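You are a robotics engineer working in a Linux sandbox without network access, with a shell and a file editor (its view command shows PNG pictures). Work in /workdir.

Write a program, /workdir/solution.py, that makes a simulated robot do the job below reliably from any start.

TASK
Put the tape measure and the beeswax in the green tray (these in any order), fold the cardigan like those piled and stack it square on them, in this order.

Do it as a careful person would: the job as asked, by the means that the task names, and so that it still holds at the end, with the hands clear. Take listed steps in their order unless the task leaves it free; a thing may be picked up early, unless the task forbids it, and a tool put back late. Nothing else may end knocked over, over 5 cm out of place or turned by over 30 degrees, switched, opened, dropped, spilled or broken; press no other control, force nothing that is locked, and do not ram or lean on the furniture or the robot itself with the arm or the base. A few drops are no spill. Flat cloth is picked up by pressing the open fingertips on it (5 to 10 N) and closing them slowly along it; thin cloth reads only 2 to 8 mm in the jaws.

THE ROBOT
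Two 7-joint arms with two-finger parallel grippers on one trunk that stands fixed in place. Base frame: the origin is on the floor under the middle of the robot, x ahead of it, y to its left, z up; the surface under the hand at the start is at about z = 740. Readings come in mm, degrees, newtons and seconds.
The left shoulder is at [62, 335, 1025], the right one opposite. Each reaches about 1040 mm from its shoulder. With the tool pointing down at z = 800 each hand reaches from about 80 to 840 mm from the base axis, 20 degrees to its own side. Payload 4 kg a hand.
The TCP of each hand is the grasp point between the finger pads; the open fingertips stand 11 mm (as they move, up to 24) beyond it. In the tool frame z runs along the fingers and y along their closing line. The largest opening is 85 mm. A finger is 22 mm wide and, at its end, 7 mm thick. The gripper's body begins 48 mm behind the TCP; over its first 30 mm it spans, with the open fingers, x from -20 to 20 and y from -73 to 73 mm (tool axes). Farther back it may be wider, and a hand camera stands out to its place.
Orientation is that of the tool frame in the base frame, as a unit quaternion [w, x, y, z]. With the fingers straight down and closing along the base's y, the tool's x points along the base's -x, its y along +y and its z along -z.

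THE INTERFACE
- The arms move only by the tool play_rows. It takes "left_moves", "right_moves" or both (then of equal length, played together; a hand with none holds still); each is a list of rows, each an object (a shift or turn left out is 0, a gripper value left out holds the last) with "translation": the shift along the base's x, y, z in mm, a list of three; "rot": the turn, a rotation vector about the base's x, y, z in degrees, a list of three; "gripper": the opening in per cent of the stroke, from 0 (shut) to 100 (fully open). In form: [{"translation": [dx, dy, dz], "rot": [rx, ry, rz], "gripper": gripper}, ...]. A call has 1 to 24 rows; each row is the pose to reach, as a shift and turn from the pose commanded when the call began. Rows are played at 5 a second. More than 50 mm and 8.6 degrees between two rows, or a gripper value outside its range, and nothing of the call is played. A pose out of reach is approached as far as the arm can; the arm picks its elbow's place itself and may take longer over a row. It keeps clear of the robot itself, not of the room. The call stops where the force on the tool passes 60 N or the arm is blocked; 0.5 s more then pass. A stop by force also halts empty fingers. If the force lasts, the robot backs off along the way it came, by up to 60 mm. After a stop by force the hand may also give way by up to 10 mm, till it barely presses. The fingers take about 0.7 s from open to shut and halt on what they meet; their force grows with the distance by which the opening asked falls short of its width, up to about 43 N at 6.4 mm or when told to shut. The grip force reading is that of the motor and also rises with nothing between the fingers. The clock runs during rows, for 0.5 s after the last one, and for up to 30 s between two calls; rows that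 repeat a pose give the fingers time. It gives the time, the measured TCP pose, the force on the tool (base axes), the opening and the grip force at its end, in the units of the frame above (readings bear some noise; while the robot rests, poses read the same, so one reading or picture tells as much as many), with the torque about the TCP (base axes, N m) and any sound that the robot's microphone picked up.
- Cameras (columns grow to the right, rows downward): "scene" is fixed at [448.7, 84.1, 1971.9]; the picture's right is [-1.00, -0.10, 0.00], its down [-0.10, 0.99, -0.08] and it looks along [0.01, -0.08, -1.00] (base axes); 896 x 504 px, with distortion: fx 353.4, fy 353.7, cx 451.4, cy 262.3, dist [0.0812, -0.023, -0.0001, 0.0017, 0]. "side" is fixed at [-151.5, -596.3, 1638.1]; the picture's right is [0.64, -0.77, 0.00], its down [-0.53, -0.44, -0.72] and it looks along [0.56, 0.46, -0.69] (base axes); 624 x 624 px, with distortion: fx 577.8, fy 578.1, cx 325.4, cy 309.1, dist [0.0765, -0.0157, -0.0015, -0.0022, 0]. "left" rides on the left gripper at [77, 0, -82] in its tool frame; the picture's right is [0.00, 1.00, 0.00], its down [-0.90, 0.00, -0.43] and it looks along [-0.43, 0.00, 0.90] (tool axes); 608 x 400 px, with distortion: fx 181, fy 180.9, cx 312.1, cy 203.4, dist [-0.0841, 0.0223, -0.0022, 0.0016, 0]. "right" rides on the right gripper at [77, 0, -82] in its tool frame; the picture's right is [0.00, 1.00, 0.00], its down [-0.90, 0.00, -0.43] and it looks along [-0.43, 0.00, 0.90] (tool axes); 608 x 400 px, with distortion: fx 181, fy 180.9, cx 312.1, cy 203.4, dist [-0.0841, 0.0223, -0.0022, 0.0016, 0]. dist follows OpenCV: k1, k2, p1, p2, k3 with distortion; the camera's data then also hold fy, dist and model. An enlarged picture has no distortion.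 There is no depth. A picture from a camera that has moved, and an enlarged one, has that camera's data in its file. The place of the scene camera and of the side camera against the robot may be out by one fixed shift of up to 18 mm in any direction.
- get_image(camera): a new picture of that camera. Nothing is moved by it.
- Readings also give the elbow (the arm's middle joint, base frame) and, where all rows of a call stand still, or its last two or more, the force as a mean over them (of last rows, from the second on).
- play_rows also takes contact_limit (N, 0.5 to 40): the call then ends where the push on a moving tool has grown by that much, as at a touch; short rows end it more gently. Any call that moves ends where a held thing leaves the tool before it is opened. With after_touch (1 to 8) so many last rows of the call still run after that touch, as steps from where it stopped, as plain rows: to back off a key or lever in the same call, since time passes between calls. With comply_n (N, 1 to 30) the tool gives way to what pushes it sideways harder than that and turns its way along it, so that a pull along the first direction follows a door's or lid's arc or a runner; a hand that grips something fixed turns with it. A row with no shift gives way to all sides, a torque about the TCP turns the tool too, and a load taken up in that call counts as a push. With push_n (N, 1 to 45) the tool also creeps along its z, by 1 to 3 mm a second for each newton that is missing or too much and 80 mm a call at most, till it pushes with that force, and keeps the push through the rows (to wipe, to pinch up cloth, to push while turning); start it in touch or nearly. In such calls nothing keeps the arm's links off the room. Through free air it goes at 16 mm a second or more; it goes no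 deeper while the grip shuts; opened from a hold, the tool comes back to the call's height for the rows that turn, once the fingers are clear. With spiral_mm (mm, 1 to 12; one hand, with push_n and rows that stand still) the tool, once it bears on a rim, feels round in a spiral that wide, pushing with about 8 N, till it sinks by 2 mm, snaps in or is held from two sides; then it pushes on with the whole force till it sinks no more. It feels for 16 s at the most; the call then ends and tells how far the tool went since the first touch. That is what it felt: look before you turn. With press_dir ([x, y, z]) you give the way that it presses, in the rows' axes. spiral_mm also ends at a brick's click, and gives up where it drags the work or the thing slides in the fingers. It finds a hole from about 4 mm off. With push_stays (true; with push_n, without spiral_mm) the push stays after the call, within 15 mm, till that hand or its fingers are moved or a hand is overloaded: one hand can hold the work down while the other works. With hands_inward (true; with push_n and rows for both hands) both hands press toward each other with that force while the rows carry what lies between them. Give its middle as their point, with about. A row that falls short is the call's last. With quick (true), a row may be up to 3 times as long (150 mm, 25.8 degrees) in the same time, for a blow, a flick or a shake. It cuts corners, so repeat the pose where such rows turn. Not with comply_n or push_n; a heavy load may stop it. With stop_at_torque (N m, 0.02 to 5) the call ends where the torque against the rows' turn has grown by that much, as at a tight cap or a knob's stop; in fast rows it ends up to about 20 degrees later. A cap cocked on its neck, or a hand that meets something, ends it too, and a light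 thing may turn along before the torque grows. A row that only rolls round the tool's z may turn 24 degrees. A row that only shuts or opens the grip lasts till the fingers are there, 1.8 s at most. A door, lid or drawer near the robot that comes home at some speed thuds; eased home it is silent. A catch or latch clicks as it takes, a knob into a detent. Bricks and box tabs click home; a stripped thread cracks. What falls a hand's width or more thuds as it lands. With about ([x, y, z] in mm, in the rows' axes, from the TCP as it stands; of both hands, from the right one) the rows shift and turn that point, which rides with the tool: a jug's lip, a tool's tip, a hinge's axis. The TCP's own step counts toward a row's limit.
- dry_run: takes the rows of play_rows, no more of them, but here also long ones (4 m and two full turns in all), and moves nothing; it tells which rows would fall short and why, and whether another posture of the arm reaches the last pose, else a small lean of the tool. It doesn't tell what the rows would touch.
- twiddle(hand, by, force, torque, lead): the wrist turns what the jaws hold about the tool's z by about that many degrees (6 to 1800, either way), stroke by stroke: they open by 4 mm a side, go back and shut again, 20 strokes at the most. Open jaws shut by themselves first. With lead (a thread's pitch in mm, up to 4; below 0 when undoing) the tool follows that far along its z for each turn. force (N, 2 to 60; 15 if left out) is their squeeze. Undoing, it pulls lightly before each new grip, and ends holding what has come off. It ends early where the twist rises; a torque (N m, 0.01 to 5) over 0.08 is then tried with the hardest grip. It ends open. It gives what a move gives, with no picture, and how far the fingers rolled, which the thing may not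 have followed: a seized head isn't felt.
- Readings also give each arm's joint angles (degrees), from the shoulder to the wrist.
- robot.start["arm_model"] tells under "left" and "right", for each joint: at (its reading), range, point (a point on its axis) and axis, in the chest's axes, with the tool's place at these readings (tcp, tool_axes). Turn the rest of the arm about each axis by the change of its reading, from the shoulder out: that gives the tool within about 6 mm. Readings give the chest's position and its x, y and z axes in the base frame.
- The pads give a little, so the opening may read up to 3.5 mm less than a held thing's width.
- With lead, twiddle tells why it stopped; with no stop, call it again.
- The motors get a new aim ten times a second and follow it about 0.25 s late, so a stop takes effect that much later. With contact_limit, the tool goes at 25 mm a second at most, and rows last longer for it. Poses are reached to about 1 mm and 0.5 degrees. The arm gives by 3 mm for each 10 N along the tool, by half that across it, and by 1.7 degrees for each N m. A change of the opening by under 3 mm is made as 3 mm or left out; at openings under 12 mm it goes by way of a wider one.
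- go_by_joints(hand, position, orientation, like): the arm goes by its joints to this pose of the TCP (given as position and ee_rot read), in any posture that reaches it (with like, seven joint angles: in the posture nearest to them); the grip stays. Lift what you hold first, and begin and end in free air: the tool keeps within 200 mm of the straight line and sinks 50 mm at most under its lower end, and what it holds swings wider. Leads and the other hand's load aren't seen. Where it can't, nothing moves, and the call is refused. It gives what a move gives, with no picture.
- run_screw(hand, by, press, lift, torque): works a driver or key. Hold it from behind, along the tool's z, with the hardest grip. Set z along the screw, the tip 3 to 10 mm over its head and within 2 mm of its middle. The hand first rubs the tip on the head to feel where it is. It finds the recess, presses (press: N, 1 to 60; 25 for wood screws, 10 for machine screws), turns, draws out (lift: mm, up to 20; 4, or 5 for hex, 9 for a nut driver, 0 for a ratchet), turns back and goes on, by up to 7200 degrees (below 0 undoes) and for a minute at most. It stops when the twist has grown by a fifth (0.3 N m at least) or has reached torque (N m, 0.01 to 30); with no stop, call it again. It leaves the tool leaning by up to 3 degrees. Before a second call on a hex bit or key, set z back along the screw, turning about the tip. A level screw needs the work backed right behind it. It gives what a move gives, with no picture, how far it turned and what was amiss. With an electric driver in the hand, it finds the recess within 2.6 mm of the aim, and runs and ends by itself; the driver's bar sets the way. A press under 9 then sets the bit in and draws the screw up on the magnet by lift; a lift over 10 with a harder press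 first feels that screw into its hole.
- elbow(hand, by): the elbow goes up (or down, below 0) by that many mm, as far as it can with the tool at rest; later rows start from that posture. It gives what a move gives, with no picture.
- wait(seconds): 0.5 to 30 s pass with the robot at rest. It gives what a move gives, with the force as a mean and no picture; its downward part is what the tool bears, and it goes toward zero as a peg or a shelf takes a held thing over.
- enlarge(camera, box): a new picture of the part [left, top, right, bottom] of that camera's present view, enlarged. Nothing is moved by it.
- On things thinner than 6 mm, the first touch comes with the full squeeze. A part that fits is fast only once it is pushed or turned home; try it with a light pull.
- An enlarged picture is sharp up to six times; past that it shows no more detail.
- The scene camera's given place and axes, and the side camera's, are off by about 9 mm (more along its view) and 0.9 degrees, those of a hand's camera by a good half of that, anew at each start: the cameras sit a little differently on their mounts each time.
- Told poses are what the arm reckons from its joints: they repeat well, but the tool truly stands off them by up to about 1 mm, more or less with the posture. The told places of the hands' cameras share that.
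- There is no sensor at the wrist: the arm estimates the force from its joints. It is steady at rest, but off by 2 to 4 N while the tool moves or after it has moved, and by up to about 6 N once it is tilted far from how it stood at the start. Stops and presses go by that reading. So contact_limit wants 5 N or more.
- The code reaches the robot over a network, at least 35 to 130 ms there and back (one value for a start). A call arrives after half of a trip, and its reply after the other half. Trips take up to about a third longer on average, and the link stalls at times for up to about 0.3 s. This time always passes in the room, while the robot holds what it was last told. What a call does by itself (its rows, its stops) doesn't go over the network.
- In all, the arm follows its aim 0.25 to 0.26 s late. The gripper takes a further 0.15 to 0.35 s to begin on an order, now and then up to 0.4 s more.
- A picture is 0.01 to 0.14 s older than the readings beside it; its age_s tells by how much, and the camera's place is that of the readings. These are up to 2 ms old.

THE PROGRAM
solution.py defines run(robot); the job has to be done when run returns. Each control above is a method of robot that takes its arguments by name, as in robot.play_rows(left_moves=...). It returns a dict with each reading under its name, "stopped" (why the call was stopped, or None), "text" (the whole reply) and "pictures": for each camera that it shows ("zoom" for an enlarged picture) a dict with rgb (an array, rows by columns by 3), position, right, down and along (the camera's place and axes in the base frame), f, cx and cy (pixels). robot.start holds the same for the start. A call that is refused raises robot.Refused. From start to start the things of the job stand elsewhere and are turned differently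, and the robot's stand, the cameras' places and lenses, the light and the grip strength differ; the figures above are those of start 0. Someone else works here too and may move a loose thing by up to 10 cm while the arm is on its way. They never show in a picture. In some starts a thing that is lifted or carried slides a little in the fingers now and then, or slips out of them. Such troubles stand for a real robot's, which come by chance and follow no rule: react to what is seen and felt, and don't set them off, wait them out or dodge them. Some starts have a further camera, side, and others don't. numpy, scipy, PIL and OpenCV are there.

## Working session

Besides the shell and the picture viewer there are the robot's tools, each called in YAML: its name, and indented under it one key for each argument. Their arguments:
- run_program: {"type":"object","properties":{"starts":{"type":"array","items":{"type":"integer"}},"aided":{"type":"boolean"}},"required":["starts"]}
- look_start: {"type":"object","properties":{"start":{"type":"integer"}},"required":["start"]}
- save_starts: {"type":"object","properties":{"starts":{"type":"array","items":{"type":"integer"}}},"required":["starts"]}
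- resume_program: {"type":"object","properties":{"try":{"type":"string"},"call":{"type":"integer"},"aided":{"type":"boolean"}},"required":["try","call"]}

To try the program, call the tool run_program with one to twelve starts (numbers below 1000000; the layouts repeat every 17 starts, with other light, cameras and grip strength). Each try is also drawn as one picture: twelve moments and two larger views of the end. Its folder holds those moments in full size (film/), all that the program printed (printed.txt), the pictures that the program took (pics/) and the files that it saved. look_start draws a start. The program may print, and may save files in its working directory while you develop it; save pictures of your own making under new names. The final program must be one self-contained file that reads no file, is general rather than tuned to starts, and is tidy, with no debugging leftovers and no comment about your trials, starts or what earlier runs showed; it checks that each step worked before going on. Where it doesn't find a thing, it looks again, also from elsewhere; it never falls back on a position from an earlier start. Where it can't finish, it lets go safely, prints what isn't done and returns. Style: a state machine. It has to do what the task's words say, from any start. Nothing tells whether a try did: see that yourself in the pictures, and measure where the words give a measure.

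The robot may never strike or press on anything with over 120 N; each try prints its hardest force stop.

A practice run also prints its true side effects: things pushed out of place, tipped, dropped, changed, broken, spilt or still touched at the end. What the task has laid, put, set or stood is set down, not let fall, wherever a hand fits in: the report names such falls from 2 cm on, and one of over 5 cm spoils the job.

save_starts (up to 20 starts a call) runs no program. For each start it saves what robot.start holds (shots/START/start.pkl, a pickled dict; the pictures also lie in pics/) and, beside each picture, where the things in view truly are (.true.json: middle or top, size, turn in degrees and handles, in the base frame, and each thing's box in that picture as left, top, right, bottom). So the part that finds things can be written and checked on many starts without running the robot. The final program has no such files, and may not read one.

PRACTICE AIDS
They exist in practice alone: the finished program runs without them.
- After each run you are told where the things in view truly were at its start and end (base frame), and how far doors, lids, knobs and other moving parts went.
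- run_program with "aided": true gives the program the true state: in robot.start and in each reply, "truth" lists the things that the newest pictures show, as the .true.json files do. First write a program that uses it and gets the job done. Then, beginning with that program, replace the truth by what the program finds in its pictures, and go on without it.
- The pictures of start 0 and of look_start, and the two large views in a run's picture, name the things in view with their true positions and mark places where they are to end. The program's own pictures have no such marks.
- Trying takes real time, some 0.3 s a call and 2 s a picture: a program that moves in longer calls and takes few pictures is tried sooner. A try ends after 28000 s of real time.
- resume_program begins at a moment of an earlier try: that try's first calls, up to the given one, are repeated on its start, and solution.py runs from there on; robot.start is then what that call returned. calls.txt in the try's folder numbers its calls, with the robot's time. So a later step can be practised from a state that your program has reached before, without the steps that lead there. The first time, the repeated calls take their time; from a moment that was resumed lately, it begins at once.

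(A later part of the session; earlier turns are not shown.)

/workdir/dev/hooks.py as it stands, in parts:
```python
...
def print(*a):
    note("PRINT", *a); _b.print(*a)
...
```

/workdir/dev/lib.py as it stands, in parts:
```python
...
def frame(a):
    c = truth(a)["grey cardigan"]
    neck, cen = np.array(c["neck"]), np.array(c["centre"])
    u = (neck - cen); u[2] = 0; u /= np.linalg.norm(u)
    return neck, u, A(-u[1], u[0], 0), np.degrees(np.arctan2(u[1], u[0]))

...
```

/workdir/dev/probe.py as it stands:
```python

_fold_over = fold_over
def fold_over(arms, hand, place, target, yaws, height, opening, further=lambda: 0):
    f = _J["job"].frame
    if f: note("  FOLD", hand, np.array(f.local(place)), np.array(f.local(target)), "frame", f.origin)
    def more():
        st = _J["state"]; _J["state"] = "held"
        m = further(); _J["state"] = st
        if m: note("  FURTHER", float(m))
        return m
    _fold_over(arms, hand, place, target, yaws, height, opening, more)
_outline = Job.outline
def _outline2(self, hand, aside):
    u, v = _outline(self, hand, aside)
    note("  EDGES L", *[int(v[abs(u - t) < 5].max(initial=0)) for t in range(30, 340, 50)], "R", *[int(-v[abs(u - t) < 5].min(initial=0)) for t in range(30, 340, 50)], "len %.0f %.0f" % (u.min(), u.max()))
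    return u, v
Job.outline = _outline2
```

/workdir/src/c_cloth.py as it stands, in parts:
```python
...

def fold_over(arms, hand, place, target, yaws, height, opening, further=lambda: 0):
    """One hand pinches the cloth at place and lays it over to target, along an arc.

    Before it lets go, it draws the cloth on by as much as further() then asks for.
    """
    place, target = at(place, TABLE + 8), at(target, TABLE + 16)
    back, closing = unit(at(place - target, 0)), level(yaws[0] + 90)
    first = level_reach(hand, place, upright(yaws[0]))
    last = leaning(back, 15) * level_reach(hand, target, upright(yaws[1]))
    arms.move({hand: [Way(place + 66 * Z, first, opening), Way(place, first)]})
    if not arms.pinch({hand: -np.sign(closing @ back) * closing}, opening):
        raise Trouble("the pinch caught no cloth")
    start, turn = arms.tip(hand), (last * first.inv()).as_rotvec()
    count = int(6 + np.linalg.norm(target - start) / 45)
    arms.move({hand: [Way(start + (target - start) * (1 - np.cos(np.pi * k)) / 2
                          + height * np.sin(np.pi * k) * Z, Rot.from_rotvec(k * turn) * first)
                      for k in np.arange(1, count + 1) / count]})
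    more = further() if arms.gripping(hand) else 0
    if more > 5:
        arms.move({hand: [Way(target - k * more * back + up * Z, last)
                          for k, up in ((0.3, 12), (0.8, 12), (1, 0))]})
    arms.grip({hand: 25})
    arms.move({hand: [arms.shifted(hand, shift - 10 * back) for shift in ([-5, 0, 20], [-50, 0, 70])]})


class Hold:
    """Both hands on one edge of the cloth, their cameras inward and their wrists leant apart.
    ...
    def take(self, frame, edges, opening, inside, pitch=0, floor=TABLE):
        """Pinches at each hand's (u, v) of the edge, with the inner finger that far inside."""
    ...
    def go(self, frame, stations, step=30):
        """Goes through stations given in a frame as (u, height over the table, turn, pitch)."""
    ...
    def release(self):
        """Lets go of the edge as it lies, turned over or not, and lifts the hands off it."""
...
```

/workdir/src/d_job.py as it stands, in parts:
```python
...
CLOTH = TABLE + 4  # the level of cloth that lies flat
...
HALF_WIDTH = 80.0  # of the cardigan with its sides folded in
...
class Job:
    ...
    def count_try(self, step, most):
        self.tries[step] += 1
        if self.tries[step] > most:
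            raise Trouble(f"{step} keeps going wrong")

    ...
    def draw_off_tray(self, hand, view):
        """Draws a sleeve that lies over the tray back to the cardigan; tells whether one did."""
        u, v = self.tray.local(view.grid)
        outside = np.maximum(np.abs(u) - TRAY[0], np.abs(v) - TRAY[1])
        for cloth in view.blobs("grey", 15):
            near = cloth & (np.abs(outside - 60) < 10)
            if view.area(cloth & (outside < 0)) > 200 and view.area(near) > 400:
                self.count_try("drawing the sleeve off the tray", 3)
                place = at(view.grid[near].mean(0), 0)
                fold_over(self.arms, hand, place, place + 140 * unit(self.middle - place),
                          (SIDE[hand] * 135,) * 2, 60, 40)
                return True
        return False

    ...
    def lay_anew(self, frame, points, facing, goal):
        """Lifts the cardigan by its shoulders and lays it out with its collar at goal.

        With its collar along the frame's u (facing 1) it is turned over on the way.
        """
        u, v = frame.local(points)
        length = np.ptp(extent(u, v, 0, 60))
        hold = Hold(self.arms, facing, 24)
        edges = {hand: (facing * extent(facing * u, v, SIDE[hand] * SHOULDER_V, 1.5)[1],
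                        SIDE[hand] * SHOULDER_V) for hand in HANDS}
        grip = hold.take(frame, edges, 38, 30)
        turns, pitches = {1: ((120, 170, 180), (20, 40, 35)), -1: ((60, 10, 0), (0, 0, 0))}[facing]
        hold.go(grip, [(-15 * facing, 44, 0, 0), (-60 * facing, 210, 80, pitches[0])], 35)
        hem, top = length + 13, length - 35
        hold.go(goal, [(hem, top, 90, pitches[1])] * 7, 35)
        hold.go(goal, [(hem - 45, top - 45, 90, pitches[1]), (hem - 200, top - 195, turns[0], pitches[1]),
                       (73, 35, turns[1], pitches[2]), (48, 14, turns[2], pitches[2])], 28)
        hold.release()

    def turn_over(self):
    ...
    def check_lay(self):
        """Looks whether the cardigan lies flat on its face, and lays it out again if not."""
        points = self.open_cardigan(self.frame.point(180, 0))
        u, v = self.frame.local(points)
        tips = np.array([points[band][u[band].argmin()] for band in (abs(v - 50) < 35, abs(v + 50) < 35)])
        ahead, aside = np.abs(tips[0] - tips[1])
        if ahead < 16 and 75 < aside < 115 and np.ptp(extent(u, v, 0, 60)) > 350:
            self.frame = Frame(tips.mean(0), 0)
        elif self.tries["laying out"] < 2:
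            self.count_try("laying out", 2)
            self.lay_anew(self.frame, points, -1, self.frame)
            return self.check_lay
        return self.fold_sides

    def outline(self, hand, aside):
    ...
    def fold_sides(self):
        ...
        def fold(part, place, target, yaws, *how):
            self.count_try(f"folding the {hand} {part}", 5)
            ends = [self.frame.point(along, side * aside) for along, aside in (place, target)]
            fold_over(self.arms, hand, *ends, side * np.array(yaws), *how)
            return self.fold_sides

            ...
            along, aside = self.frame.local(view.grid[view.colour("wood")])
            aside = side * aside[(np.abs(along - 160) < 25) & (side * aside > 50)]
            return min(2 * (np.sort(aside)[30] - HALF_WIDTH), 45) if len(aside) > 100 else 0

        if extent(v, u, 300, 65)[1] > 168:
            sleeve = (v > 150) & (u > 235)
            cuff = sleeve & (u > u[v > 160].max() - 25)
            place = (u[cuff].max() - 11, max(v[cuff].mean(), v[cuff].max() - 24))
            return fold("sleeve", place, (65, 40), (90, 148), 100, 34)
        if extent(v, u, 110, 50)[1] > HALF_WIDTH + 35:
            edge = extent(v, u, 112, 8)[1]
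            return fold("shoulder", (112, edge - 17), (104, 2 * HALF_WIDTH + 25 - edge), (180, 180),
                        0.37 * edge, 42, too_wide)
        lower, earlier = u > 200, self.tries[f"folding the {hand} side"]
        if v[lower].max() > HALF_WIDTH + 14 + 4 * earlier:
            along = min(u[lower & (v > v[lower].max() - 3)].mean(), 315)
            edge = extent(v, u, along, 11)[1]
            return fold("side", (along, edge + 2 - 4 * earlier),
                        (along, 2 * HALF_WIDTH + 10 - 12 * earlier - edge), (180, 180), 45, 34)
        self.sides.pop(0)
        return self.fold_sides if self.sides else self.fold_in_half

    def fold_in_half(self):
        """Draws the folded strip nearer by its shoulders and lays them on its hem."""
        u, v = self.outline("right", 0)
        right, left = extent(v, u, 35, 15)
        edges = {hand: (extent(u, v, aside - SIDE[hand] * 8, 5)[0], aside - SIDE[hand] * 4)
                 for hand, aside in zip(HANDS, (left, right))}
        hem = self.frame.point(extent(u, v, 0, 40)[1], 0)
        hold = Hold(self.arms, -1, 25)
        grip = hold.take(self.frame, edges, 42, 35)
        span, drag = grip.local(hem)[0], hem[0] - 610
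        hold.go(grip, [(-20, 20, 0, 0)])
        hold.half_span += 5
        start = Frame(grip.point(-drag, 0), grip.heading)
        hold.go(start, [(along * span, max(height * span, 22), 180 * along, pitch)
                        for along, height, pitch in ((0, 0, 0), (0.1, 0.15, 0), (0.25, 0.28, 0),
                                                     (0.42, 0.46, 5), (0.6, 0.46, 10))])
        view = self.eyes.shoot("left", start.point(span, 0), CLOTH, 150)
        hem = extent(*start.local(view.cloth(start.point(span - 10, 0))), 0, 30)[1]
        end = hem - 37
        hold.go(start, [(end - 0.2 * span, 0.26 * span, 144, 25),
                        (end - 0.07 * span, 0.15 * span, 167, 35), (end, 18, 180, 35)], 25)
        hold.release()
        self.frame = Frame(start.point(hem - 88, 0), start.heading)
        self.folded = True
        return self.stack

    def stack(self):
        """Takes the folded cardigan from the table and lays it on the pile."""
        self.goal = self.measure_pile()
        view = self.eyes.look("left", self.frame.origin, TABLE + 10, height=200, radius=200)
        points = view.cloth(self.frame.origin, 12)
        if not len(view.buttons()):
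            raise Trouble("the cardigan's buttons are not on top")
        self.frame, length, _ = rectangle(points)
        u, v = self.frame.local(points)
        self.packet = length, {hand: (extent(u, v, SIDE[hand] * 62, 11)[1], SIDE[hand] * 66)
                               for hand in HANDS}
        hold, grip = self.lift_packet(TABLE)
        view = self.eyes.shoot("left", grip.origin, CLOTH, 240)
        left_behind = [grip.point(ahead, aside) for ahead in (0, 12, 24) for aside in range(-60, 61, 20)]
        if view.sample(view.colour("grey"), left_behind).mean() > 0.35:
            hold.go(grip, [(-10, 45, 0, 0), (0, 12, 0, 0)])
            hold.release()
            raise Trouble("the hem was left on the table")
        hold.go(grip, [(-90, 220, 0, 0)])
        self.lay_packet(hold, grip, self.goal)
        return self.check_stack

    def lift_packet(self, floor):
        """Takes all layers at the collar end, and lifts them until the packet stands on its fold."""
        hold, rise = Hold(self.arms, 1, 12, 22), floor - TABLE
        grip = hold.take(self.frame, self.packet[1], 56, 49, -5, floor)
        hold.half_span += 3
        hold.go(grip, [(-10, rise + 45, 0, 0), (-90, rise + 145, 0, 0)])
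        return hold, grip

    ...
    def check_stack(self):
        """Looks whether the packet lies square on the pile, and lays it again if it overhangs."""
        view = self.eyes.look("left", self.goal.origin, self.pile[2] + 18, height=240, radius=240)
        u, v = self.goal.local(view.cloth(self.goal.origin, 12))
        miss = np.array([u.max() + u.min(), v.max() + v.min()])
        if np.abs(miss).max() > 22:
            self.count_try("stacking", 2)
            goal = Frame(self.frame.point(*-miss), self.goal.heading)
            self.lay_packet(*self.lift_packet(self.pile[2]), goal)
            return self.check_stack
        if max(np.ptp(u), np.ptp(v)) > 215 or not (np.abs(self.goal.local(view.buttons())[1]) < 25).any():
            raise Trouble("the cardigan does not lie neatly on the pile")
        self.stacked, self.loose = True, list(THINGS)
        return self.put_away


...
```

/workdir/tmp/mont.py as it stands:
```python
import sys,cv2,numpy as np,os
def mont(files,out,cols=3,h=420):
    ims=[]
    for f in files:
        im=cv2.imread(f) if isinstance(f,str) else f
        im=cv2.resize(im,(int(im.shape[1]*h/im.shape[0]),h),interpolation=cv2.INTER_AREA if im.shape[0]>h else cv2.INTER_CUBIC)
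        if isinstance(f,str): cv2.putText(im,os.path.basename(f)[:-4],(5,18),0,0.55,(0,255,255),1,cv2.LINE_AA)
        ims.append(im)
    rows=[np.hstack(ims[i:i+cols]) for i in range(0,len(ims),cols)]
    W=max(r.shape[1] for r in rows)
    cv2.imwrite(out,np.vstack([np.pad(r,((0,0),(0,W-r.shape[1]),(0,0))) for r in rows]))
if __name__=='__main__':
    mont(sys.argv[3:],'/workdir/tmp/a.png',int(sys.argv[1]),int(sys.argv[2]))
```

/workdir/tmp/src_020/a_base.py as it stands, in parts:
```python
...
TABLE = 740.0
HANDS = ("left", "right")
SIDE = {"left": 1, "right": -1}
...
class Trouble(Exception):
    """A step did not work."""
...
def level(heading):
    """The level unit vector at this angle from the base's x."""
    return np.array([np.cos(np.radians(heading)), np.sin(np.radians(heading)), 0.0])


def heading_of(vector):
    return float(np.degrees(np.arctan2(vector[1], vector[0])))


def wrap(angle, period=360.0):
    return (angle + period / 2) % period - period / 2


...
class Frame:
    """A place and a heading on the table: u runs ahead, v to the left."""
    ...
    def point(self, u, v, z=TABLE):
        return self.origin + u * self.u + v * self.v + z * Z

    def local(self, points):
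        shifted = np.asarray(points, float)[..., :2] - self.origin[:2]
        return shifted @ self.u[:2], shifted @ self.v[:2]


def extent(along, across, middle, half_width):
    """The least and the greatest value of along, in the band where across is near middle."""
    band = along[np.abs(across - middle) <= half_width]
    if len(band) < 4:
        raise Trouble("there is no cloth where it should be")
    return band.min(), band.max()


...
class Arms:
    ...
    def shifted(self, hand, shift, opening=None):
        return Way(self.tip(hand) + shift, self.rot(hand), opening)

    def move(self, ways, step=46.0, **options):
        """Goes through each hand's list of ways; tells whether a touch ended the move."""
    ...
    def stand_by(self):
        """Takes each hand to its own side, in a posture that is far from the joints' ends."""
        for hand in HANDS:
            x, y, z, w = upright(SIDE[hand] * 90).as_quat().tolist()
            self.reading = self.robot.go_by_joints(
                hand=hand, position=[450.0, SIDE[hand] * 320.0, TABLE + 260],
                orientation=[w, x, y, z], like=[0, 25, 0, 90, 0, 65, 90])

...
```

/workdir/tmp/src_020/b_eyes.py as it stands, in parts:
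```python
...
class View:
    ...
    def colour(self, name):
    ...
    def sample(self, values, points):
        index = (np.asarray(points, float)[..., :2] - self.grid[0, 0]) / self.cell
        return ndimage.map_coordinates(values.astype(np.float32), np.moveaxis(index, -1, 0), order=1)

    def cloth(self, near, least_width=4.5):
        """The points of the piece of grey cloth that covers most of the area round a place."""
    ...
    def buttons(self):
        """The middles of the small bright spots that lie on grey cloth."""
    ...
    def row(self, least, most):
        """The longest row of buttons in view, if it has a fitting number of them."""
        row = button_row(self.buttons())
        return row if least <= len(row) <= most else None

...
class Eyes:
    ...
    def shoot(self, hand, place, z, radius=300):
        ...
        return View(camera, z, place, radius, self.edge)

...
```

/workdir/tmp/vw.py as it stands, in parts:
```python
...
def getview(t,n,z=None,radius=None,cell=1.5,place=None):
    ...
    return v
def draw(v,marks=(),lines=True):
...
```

View /workdir/tmp/a.png

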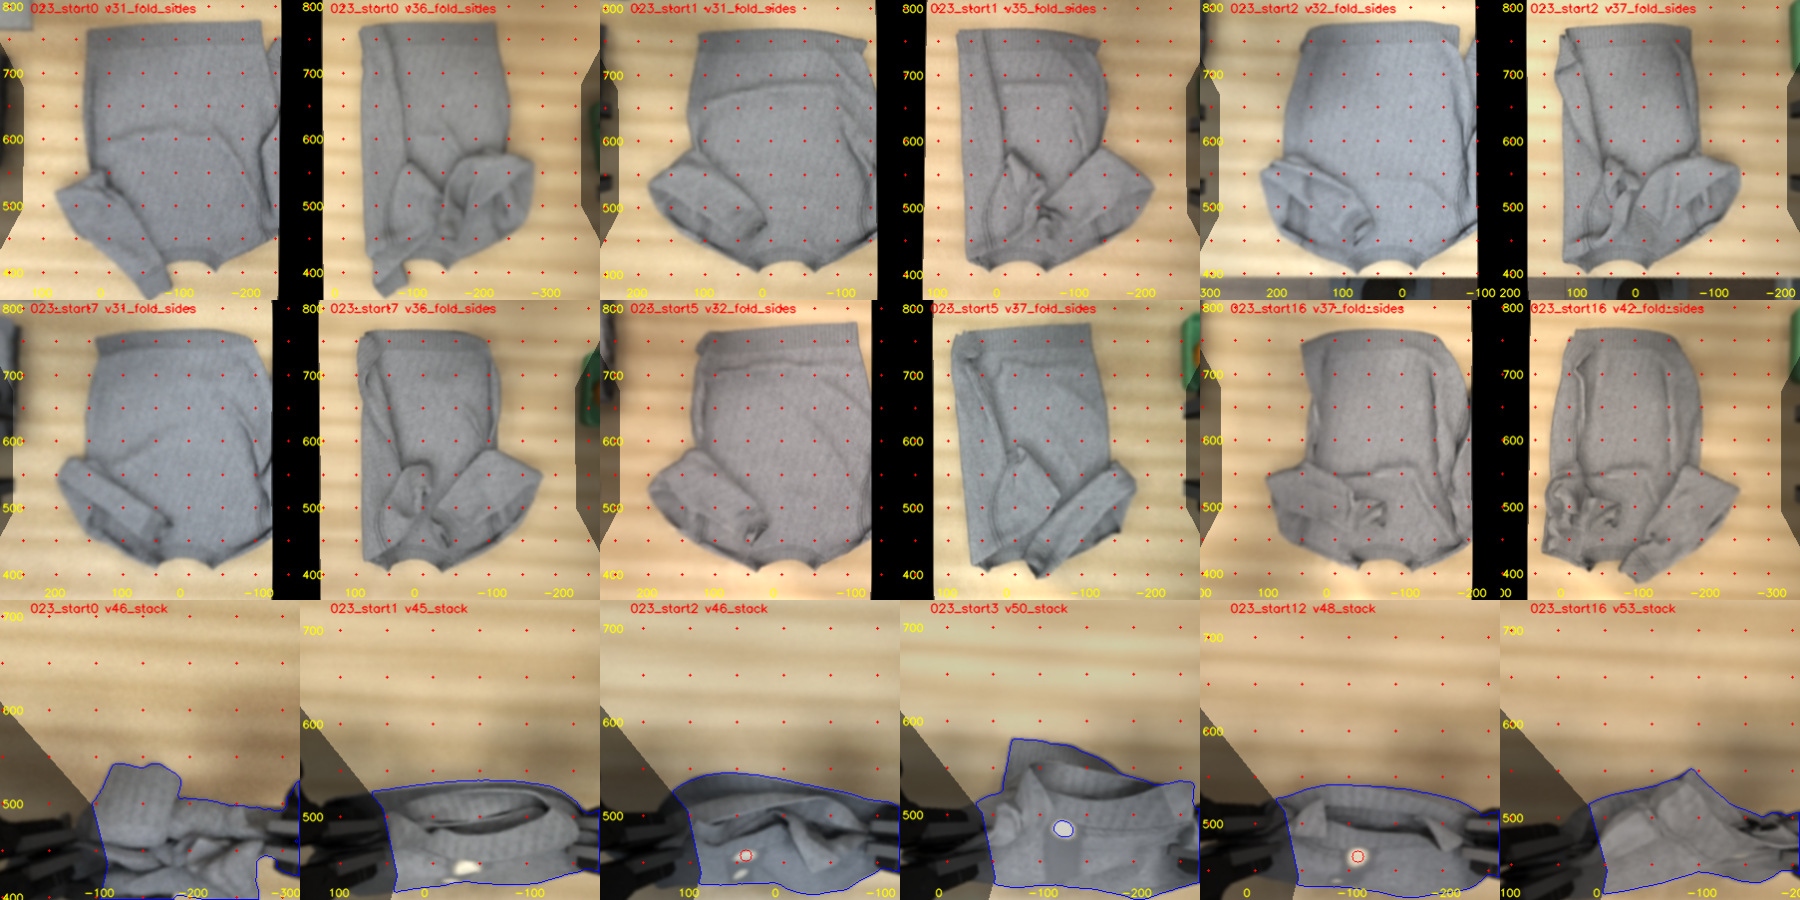

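```bash
cd /workdir && for d in runs/017_start4 runs/020_start{10,6,9} runs/023_start{1,2,5,7,12,16,3}; do echo == $d; sed -n '/STATE stack/,/STATE check_stack/p' $d/log.txt | grep -A4 push_n | grep play | head -4 | sed -E 's/ miss [0-9]+ F\[[^]]*\]//g; s/\(.push_n., ([0-9.]{4})[0-9]*\)/P\1/' | cut -c10-120; done; grep -h "TRUTH.*grey" runs/023_start{1,2,5,7,12,16,3}/log.txt | cut -c30-420
```

```text
== runs/017_start4
t=204.8 n=10 ('push_n', 7)  | l [576.  31. 753.] w8.4 gf25 | r [572. -82. 753.] w4.8 gf30
t=207.4 n=10  | l [483.  35. 954.] w8.4 gf25 | r [482. -85. 956.] w4.3 gf30
t=210.4 n=12  | l [612. 393. 950.] w8.4 gf25 | r [613. 274. 950.] w4.3 gf30
t=213.4 n=12  | l [735. 391. 805.] w8.4 gf25 | r [735. 274. 806.] w4.3 gf30
== runs/020_start10
t=239.1 n=10 P8.44  | l [ 582. -110.  752.] w6.3 gf13 | r [ 579. -221.  753.] w4.5 gf33
t=241.7 n=10  | l [ 487. -105.  953.] w4.9 gf32 | r [ 486. -224.  955.] w4.5 gf33
t=245.7 n=12  | l [560. 241. 958.] w4.9 gf33 | r [561. 123. 957.] w4.5 gf32
t=248.7 n=12  | l [689. 240. 805.] w5.2 gf33 | r [688. 124. 805.] w4.5 gf33
== runs/020_start6
t=217.3 n=10 P9.26  | l [571. -44. 752.] w6.8 gf20 | r [ 573. -154.  752.] w4.8 gf36
t=219.9 n=10  | l [481. -40. 954.] w6.4 gf19 | r [ 479. -157.  954.] w4.4 gf36
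t=223.4 n=13  | l [716. 291. 947.] w6.4 gf19 | r [716. 175. 947.] w4.4 gf36
t=226.2 n=11  | l [835. 291. 806.] w6.4 gf18 | r [835. 177. 810.] w4.4 gf36
== runs/020_start9
t=222.8 n=10 P8.94  | l [580.  96. 751.] w3.6 gf32 | r [577. -17. 752.] w6.5 gf16
t=226.1 n=10  | l [485.  97. 953.] w3.6 gf31 | r [483. -19. 953.] w6.0 gf14
t=229.4 n=12  | l [564. 449. 954.] w3.6 gf32 | r [568. 331. 955.] w6.0 gf15
t=232.5 n=12  | l [691. 452. 802.] w3.6 gf32 | r [694. 336. 808.] w6.0 gf15
== runs/023_start1
t=223.1 n=10 P9.25  | l [573.  36. 753.] w7.9 gf19 | r [572. -70. 752.] w6.8 gf15
t=225.7 n=7  | l [479.  40. 878.] w7.2 gf17 | r [481. -74. 878.] w5.0 gf22
t=227.1 n=3  | l [482.  39. 960.] w7.2 gf17 | r [481. -74. 961.] w5.0 gf22
t=230.2 n=12  | l [605. 390. 950.] w7.2 gf17 | r [606. 279. 950.] w5.0 gf22
== runs/023_start2
t=216.4 n=10 P11.5  | l [571.  89. 752.] w4.4 gf40 | r [570. -16. 751.] w3.3 gf40
t=218.5 n=7  | l [478.  92. 879.] w4.4 gf39 | r [479. -22. 879.] w3.3 gf39
t=220.0 n=3  | l [482.  93. 960.] w4.4 gf40 | r [482. -19. 960.] w3.3 gf40
t=224.0 n=13  | l [702. 443. 956.] w4.4 gf39 | r [703. 332. 957.] w3.3 gf40
== runs/023_start5
t=223.7 n=10 P11.1  | l [574.  37. 752.] w9.6 gf22 | r [585. -68. 754.] w6.3 gf15
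t=225.8 n=7  | l [482.  34. 876.] w8.4 gf23 | r [490. -79. 877.] w4.8 gf24
t=227.3 n=3  | l [484.  32. 960.] w8.4 gf23 | r [495. -80. 961.] w4.8 gf26
t=231.2 n=12  | l [650. 377. 957.] w8.4 gf23 | r [657. 267. 957.] w4.5 gf25
== runs/023_start7
t=226.9 n=10 P9.88  | l [582.  77. 754.] w5.9 gf17 | r [583. -32. 752.] w5.9 gf17
t=228.9 n=7  | l [489.  81. 880.] w5.6 gf17 | r [492. -36. 878.] w5.3 gf15
t=230.2 n=3  | l [493.  80. 960.] w5.6 gf17 | r [492. -35. 961.] w5.3 gf16
t=233.7 n=11  | l [600. 394. 958.] w5.6 gf18 | r [600. 278. 958.] w5.3 gf15
== runs/023_start12
t=239.7 n=10 P8.89  | l [575. -47. 752.] w5.6 gf23 | r [ 584. -155.  752.] w6.4 gf27
t=241.7 n=7  | l [488. -43. 878.] w5.6 gf22 | r [ 486. -158.  877.] w6.4 gf26
t=243.0 n=3  | l [489. -44. 961.] w5.6 gf22 | r [ 490. -157.  960.] w6.4 gf26
t=246.8 n=12  | l [653. 293. 954.] w5.2 gf22 | r [657. 179. 955.] w6.4 gf26
== runs/023_start16
t=336.4 n=10 P9.50  | l [573.   8. 753.] w7.2 gf37 | r [ 574. -102.  754.] w6.4 gf19
t=338.3 n=7  | l [476.   6. 879.] w7.2 gf37 | r [ 483. -111.  879.] w6.0 gf18
t=339.6 n=3  | l [480.   6. 960.] w7.2 gf36 | r [ 487. -111.  960.] w6.0 gf18
t=342.5 n=12  | l [648. 340. 953.] w7.2 gf36 | r [648. 224. 954.] w6.0 gf17
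== runs/023_start3
t=278.4 n=10 P10.0  | l [571. -56. 753.] w6.7 gf14 | r [ 569. -164.  752.] w8.5 gf19
t=280.4 n=7  | l [475. -53. 877.] w5.9 gf12 | r [ 477. -167.  876.] w6.7 gf15
t=281.9 n=3  | l [480. -53. 961.] w5.9 gf12 | r [ 481. -167.  960.] w6.7 gf15
t=285.9 n=13  | l [658. 294. 942.] w5.9 gf12 | r [657. 179. 943.] w6.7 gf15
', 'centre': [677.0, 341.0, 808.0], 'corners': [[613.0, 422.0, 812.0], [605.0, 259.0, 814.0], [758.0, 265.0, 794.0], [764.0, 426.0, 799.0]], 'top_z': 832.0, 'own_corners': [[678.0, 368.0, 811.0], [695.0, 303.0, 806.0], [732.0, 308.0, 806.0], [730.0, 373.0, 805.0]], 'lies_open': 0.2, 'neck': [747.0, 331.0, 805.0]}
', 'centre': [772.0, 396.0, 808.0], 'corners': [[707.0, 475.0, 804.0], [711.0, 300.0, 802.0], [866.0, 299.0, 798.0], [845.0, 478.0, 809.0]], 'top_z': 836.0, 'own_corners': [[791.0, 415.0, 811.0], [801.0, 400.0, 811.0], [830.0, 386.0, 796.0], [801.0, 439.0, 803.0]], 'lies_open': 0.23, 'neck': [853.0, 402.0, 797.0]}
', 'centre': [738.0, 333.0, 806.0], 'corners': [[658.0, 421.0, 808.0], [670.0, 246.0, 800.0], [825.0, 243.0, 803.0], [819.0, 421.0, 795.0]], 'top_z': 834.0, 'own_corners': [[730.0, 346.0, 804.0], [797.0, 338.0, 798.0], [794.0, 294.0, 796.0], [782.0, 345.0, 805.0]], 'lies_open': 0.22, 'neck': [817.0, 345.0, 801.0]}
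', 'centre': [672.0, 336.0, 809.0], 'corners': [[608.0, 244.0, 805.0], [764.0, 231.0, 804.0], [763.0, 422.0, 798.0], [614.0, 425.0, 809.0]], 'top_z': 836.0, 'own_corners': [[636.0, 349.0, 821.0], [695.0, 326.0, 810.0], [722.0, 314.0, 801.0], [718.0, 388.0, 811.0]], 'lies_open': 0.22, 'neck': [726.0, 333.0, 800.0]}
', 'centre': [729.0, 242.0, 808.0], 'corners': [[659.0, 319.0, 801.0], [668.0, 147.0, 808.0], [830.0, 163.0, 792.0], [802.0, 330.0, 801.0]], 'top_z': 835.0, 'own_corners': [[752.0, 269.0, 803.0], [728.0, 239.0, 810.0], [793.0, 222.0, 800.0], [776.0, 283.0, 813.0]], 'lies_open': 0.21, 'neck': [792.0, 235.0, 797.0]}
', 'centre': [728.0, 283.0, 807.0], 'corners': [[659.0, 196.0, 821.0], [803.0, 197.0, 809.0], [807.0, 367.0, 793.0], [672.0, 389.0, 813.0]], 'top_z': 838.0, 'own_corners': [[694.0, 264.0, 823.0], [803.0, 247.0, 809.0], [770.0, 248.0, 807.0], [798.0, 343.0, 807.0]], 'lies_open': 0.22, 'neck': [801.0, 245.0, 818.0]}
', 'centre': [709.0, 224.0, 808.0], 'corners': [[627.0, 272.0, 808.0], [617.0, 163.0, 750.0], [825.0, 159.0, 812.0], [802.0, 321.0, 810.0]], 'top_z': 841.0, 'own_corners': [[668.0, 269.0, 810.0], [672.0, 201.0, 825.0], [813.0, 193.0, 797.0], [775.0, 290.0, 795.0]], 'lies_open': 0.25, 'neck': [809.0, 222.0, 793.0]}
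```

```bash
cd /workdir && python3 - <<'E'
exec(open('/workdir/tmp/vw.py').read().split("if __name__")[0])
ims=[]
T=('023_start1','023_start7','023_start12','023_start5')
for t in T:
    ims.append(cv2.resize(cv2.imread(f'/workdir/runs/{t}/end_side.png'),(450,450),interpolation=cv2.INTER_AREA))
for t in T:
    fs=sorted(glob.glob(f'/workdir/runs/{t}/v*_check_stack.pkl'))
    ims.append(draw(getview(t+'/',fs[0].split('/')[-1][1:3],805,125,250/450),lines=False))
mont(ims,'/workdir/tmp/a.png',4,450)
E
```

```text
(no output)
```

View /workdir/tmp/a.png

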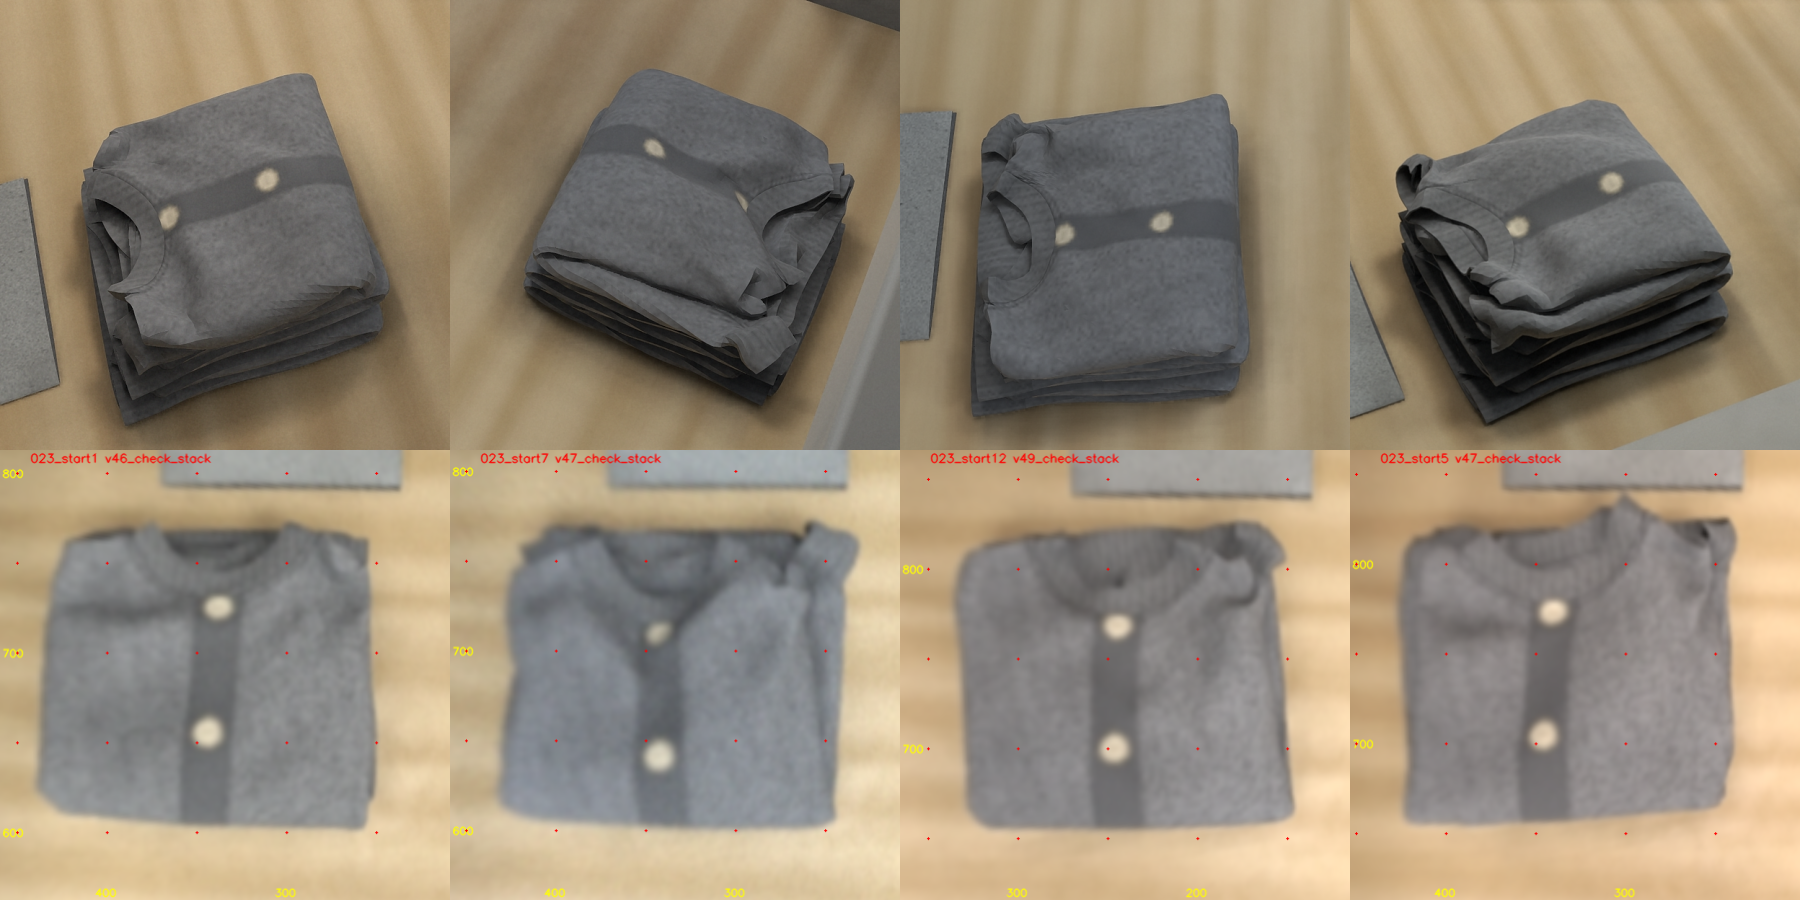

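```bash
cd /workdir && cp -r src tmp/src_023 && python3 - <<'E'
import re
def sub(f,a,b):
    s=open(f).read(); assert s.count(a)==1,(f,a,s.count(a)); open(f,'w').write(s.replace(a,b))
C='src/c_cloth.py'; D='src/d_job.py'
sub(C,'''def fold_over(arms, hand, place, target, yaws, height, opening, further=lambda: 0):
    """One hand pinches the cloth at place and lays it over to target, along an arc.

    Before it lets go, it draws the cloth on by as much as further() then asks for.
    """
''','''def fold_over(arms, hand, place, target, yaws, height, opening, leave, further=lambda: 0):
    """One hand pinches the cloth at place and lays it over to target, along an arc.

    Before it lets go, it draws the cloth on by as much as further() then asks for. The open
    fingers then slide out of the fold sideways, by leave away from their camera.
    """
''')
sub(C,'''    arms.move({hand: [arms.shifted(hand, shift - 10 * back) for shift in ([-5, 0, 20], [-50, 0, 70])]})
''','''    arms.move({hand: [arms.shifted(hand, k * leave * level(yaws[1]) + up * Z - 10 * back)
                      for k, up in ((0.1, 20), (1, 70))]})
''')
sub(D,"(SIDE[hand] * 135,) * 2, 60, 40)","(SIDE[hand] * 135,) * 2, 60, 40, 0)")
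sub(D,"grip = hold.take(frame, edges, 38, 30)","grip = hold.take(frame, edges, 34, 23)")
sub(D,'''(48, 14, turns[2], pitches[2])], 28)
        hold.release()
''','''(45, 14, turns[2], pitches[2])], 28)
        hold.release()
        self.arms.stand_by()
''')
sub(D,'''        if ahead < 16 and 75 < aside < 115 and np.ptp(extent(u, v, 0, 60)) > 350:
            self.frame = Frame(tips.mean(0), 0)
        elif self.tries["laying out"] < 2:
            self.count_try("laying out", 2)
            self.lay_anew(self.frame, points, -1, self.frame)
            return self.check_lay
        return self.fold_sides
''','''        if np.ptp(extent(u, v, 0, 60)) < 330:
            self.count_try("laying the cardigan out", 2)
            self.lay_anew(self.frame, points, -1, self.frame)
            return self.check_lay
        if ahead < 16 and 75 < aside < 115:
            self.frame = Frame(tips.mean(0), 0)
        return self.fold_sides
''')
sub(D,'''            return fold("sleeve", place, (65, 40), (90, 148), 100, 34)
        if extent(v, u, 110, 50)[1] > HALF_WIDTH + 35:
            edge = extent(v, u, 112, 8)[1]
            return fold("shoulder", (112, edge - 17), (104, 2 * HALF_WIDTH + 25 - edge), (180, 180),
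                        0.37 * edge, 42, too_wide)
''','''            return fold("sleeve", place, (68, 40), (90, 148), 100, 34, -30)
        if extent(v, u, 110, 50)[1] > HALF_WIDTH + 35:
            stray = u < 0.43 * np.maximum(v - 48, 0) - 24
            if stray.sum() > 20 and not self.tries[f"folding the {hand} cuff"]:
                along = max(u[stray].min() + 11, self.eyes.edge - self.frame.origin[0] + 8)
                return fold("cuff", (along, v[stray].mean()), (75, 40), (180, 180), 50, 34, -30)
            edge = extent(v, u, 112, 8)[1]
            return fold("shoulder", (112, edge - 17), (104, 2 * HALF_WIDTH + 25 - edge), (180, 180),
                        0.37 * edge, 42, 50, too_wide)
''')
sub(D,"(180, 180), 45, 34)","(180, 180), 45, 34, 50)")
sub(D,'''        hem = self.frame.point(extent(u, v, 0, 40)[1], 0)
        hold = Hold(self.arms, -1, 25)
        grip = hold.take(self.frame, edges, 42, 35)
        span, drag = grip.local(hem)[0], hem[0] - 610
        hold.go(grip, [(-20, 20, 0, 0)])
        hold.half_span += 5
        start = Frame(grip.point(-drag, 0), grip.heading)
''','''        length = extent(u, v, 0, 40)[1]
        hem = self.frame.point(length, np.mean(extent(v, u, length - 35, 20)))
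        hold = Hold(self.arms, -1, 25)
        grip = hold.take(self.frame, edges, 42, 35)
        grip = Frame(grip.origin, heading_of(hem - grip.origin))
        span, drag = grip.local(hem)[0], hem[0] - 610
        hold.go(grip, [(-20, 20, 0, 0)])
        hold.half_span += 5
        start = Frame(grip.point(-drag, 0), grip.heading)
''')
sub(D,"end = hem - 37","end = hem - 30")
sub(D,'''        self.packet = length, {hand: (extent(u, v, SIDE[hand] * 62, 11)[1], SIDE[hand] * 66)
                               for hand in HANDS}
        hold, grip = self.lift_packet(TABLE)
        view = self.eyes.shoot("left", grip.origin, CLOTH, 240)
        left_behind = [grip.point(ahead, aside) for ahead in (0, 12, 24) for aside in range(-60, 61, 20)]
        if view.sample(view.colour("grey"), left_behind).mean() > 0.35:
            hold.go(grip, [(-10, 45, 0, 0), (0, 12, 0, 0)])
            hold.release()
            raise Trouble("the hem was left on the table")
''','''        middle = np.clip(np.mean(extent(v, u, length / 2 - 14, 3)), -12, 12)
        self.packet = length, {hand: (extent(u, v, middle + SIDE[hand] * 60, 11)[1],
                                      middle + SIDE[hand] * 66) for hand in HANDS}
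        hold, grip = self.lift_packet(TABLE)
        ahead = [grip.point(-8, aside) for aside in range(-70, 71, 10)]
        views = [self.eyes.shoot(hand, grip.origin, CLOTH, 240) for hand in HANDS]
        if max(view.sample(view.colour("grey"), ahead).sum() for view in views) > 2:
            hold.go(grip, [(-10, 45, 0, 0), (0, 12, 0, 0)])
            hold.release()
            raise Trouble("the hem is not in both hands")
''')
sub(D,'''        if max(np.ptp(u), np.ptp(v)) > 215 or not (np.abs(self.goal.local(view.buttons())[1]) < 25).any():
            raise Trouble("the cardigan does not lie neatly on the pile")
''','''        row = view.row(2, 2)
        if max(np.ptp(u), np.ptp(v)) > 205 or row is None or np.abs(self.goal.local(row)[1]).max() > 25:
            raise Trouble("the cardigan does not lie neatly on the pile")
''')
P='dev/probe.py'
s=open(P).read().replace("opening, further=lambda","opening, leave, further=lambda").replace("opening, more)","opening, leave, more)"); open(P,'w').write(s)
E
python3 - <<'E'
exec(open('/workdir/tmp/vw.py').read().split("if __name__")[0])
import ast
for d in sorted(glob.glob('/workdir/runs/02[03]_*')):
    t=d.split('/')[-1]; fs=sorted(glob.glob(f'{d}/v*_check_stack.pkl'))
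    if not fs: continue
    mem=[ast.literal_eval(l)[2] for l in open(d+'/states.txt') if "'check_stack'" in l[:30]][0]
    goal=Frame(mem['goal'][1],mem['goal'][2]); v=getview(t+'/',fs[0].split('/')[-1][1:3])
    u,w=goal.local(v.cloth(goal.origin,12)); print(t,'size',np.ptp(u).round(),np.ptp(w).round(),'miss',(u.max()+u.min()).round(),(w.max()+w.min()).round(),'buttons',np.array(goal.local(v.buttons())).T.round().tolist())
E
python3 build.py extra=probe; sed -i 's/    if "_pat" in globals.*//' dev/hooks.py; python3 build.py extra=probe
```

```text
Traceback (most recent call last):
  File "<stdin>", line 7, in <module>
KeyError: 'goal'
```

```bash
cd /workdir && cat > tmp/chk.py <<'E'
exec(open('/workdir/tmp/vw.py').read().split("if __name__")[0])
import ast,re
for d in sorted(x for a in sys.argv[1:] for x in glob.glob(f'/workdir/runs/{a}_*')):
    t=d.split('/')[-1]; fs=sorted(glob.glob(f'{d}/v*_check_stack.pkl')); log=open(d+'/log.txt').read()
    pr=re.findall(r'PRINT (.*)',log); E=re.findall(r'STATE fold_in_half[^E]*EDGES (.*)',log)
    print(t[4:],'|',E[-1] if E else '', '|', pr if pr else '', 'TB' if 'Traceback' in log else '')
    if not fs: continue
    mem=[ast.literal_eval(l)[2] for l in open(d+'/states.txt') if "'check_stack'" in l[:30]][-1]
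    goal=Frame(mem['goal'][1],mem['goal'][2]); v=getview(t+'/',fs[-1].split('/')[-1][1:3])
    try:
        u,w=goal.local(v.cloth(goal.origin,12)); s='size %.0fx%.0f miss %.0f %.0f buttons %s'%(np.ptp(u),np.ptp(w),u.max()+u.min(),w.max()+w.min(),np.array(goal.local(v.buttons())).T.round().astype(int).tolist())
    except Trouble: s='-'
    T=[ast.literal_eval(x) for x in re.findall(r'TRUTH (.*)',log)]
    if len(T)>1:
        g=[x for x in T if 'neck' in x][0]; p=max((x for x in T if 'size' in x),key=lambda x:x['centre'][2]); f=Frame(p['centre'],wrap(p['yaw'],90))
        cu,cv=f.local(np.array(g['corners'])); s+=' | true u %s v %s neck %s top %d'%(np.sort(cu).round().astype(int).tolist(),np.sort(cv).round().astype(int).tolist(),np.array(f.local(g['neck'])).round().astype(int).tolist(),g['top_z'])
    print('     ',s)
E
python3 tmp/chk.py 023
```

```text
start0 | L 75 78 79 82 82 81 78 R 85 85 79 88 91 92 83 len -42 368 | ['check_stack: the cardigan does not lie neatly on the pile', 'check_stack: the cardigan does not lie neatly on the pile', 'check_stack: the cardigan does not lie neatly on the pile', 'check_stack: the cardigan does not lie neatly on the pile', 'Not done: the cardigan is not stacked square on the pile.'] 
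      size 300x216 miss 18 -18 buttons [] | true u [-171, -158, 93, 98] v [-130, -95, -28, 120] neck [-150, -24] top 826
start1 | L 82 82 82 84 82 84 87 R 73 79 86 92 94 91 83 len 0 360 |  TB
      size 168x188 miss -3 20 buttons [[-32, 10], [38, 3]] | true u [-86, -75, 67, 76] v [-74, -70, 89, 91] neck [57, -4] top 832
start12 | L 87 91 88 87 82 82 78 R 75 79 80 83 83 85 86 len -3 364 |  
      size 168x183 miss -5 1 buttons [[-41, 7], [27, 3]] | true u [-80, -80, 64, 83] v [-89, -81, 83, 87] neck [49, -8] top 835
start16 | L 112 108 103 100 96 85 78 R 70 75 82 88 94 79 58 len -20 363 | ['fold_sides: the left hand fell short of [510. -56. 756.]', 'fold_sides: the pinch caught no cloth'] 
      size 171x208 miss 0 8 buttons [[-25, -11], [37, -34]] | true u [-83, -66, 61, 68] v [-87, -86, 83, 107] neck [60, -39] top 838
start2 | L 87 87 87 85 84 91 85 R 73 78 80 83 85 85 86 len -3 368 |  TB
      size 170x195 miss 2 15 buttons [[-38, 21], [29, 23]] | true u [-81, -80, 57, 75] v [-86, -83, 92, 93] neck [63, 17] top 836
start3 | L 93 90 87 82 75 79 75 R 90 84 80 76 88 85 77 len -4 351 |  
      size 207x208 miss -18 -16 buttons [[-22, -2], [37, 2]] | true u [-123, -113, 62, 85] v [-76, -72, 37, 86] neck [69, -13] top 841
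start5 | L 69 75 79 85 90 94 96 R 87 85 83 80 82 83 86 len -9 364 |  
      size 173x190 miss 13 5 buttons [[-33, 19], [36, 10]] | true u [-76, -75, 79, 85] v [-91, -77, 87, 98] neck [78, 12] top 834
start7 | L 99 97 94 91 88 85 85 R 67 73 79 86 92 94 88 len -2 360 |  TB
      size 168x198 miss -3 -3 buttons [[-46, 9], [24, 10]] | true u [-84, -74, 72, 75] v [-103, -88, 88, 93] neck [36, -1] top 836
```

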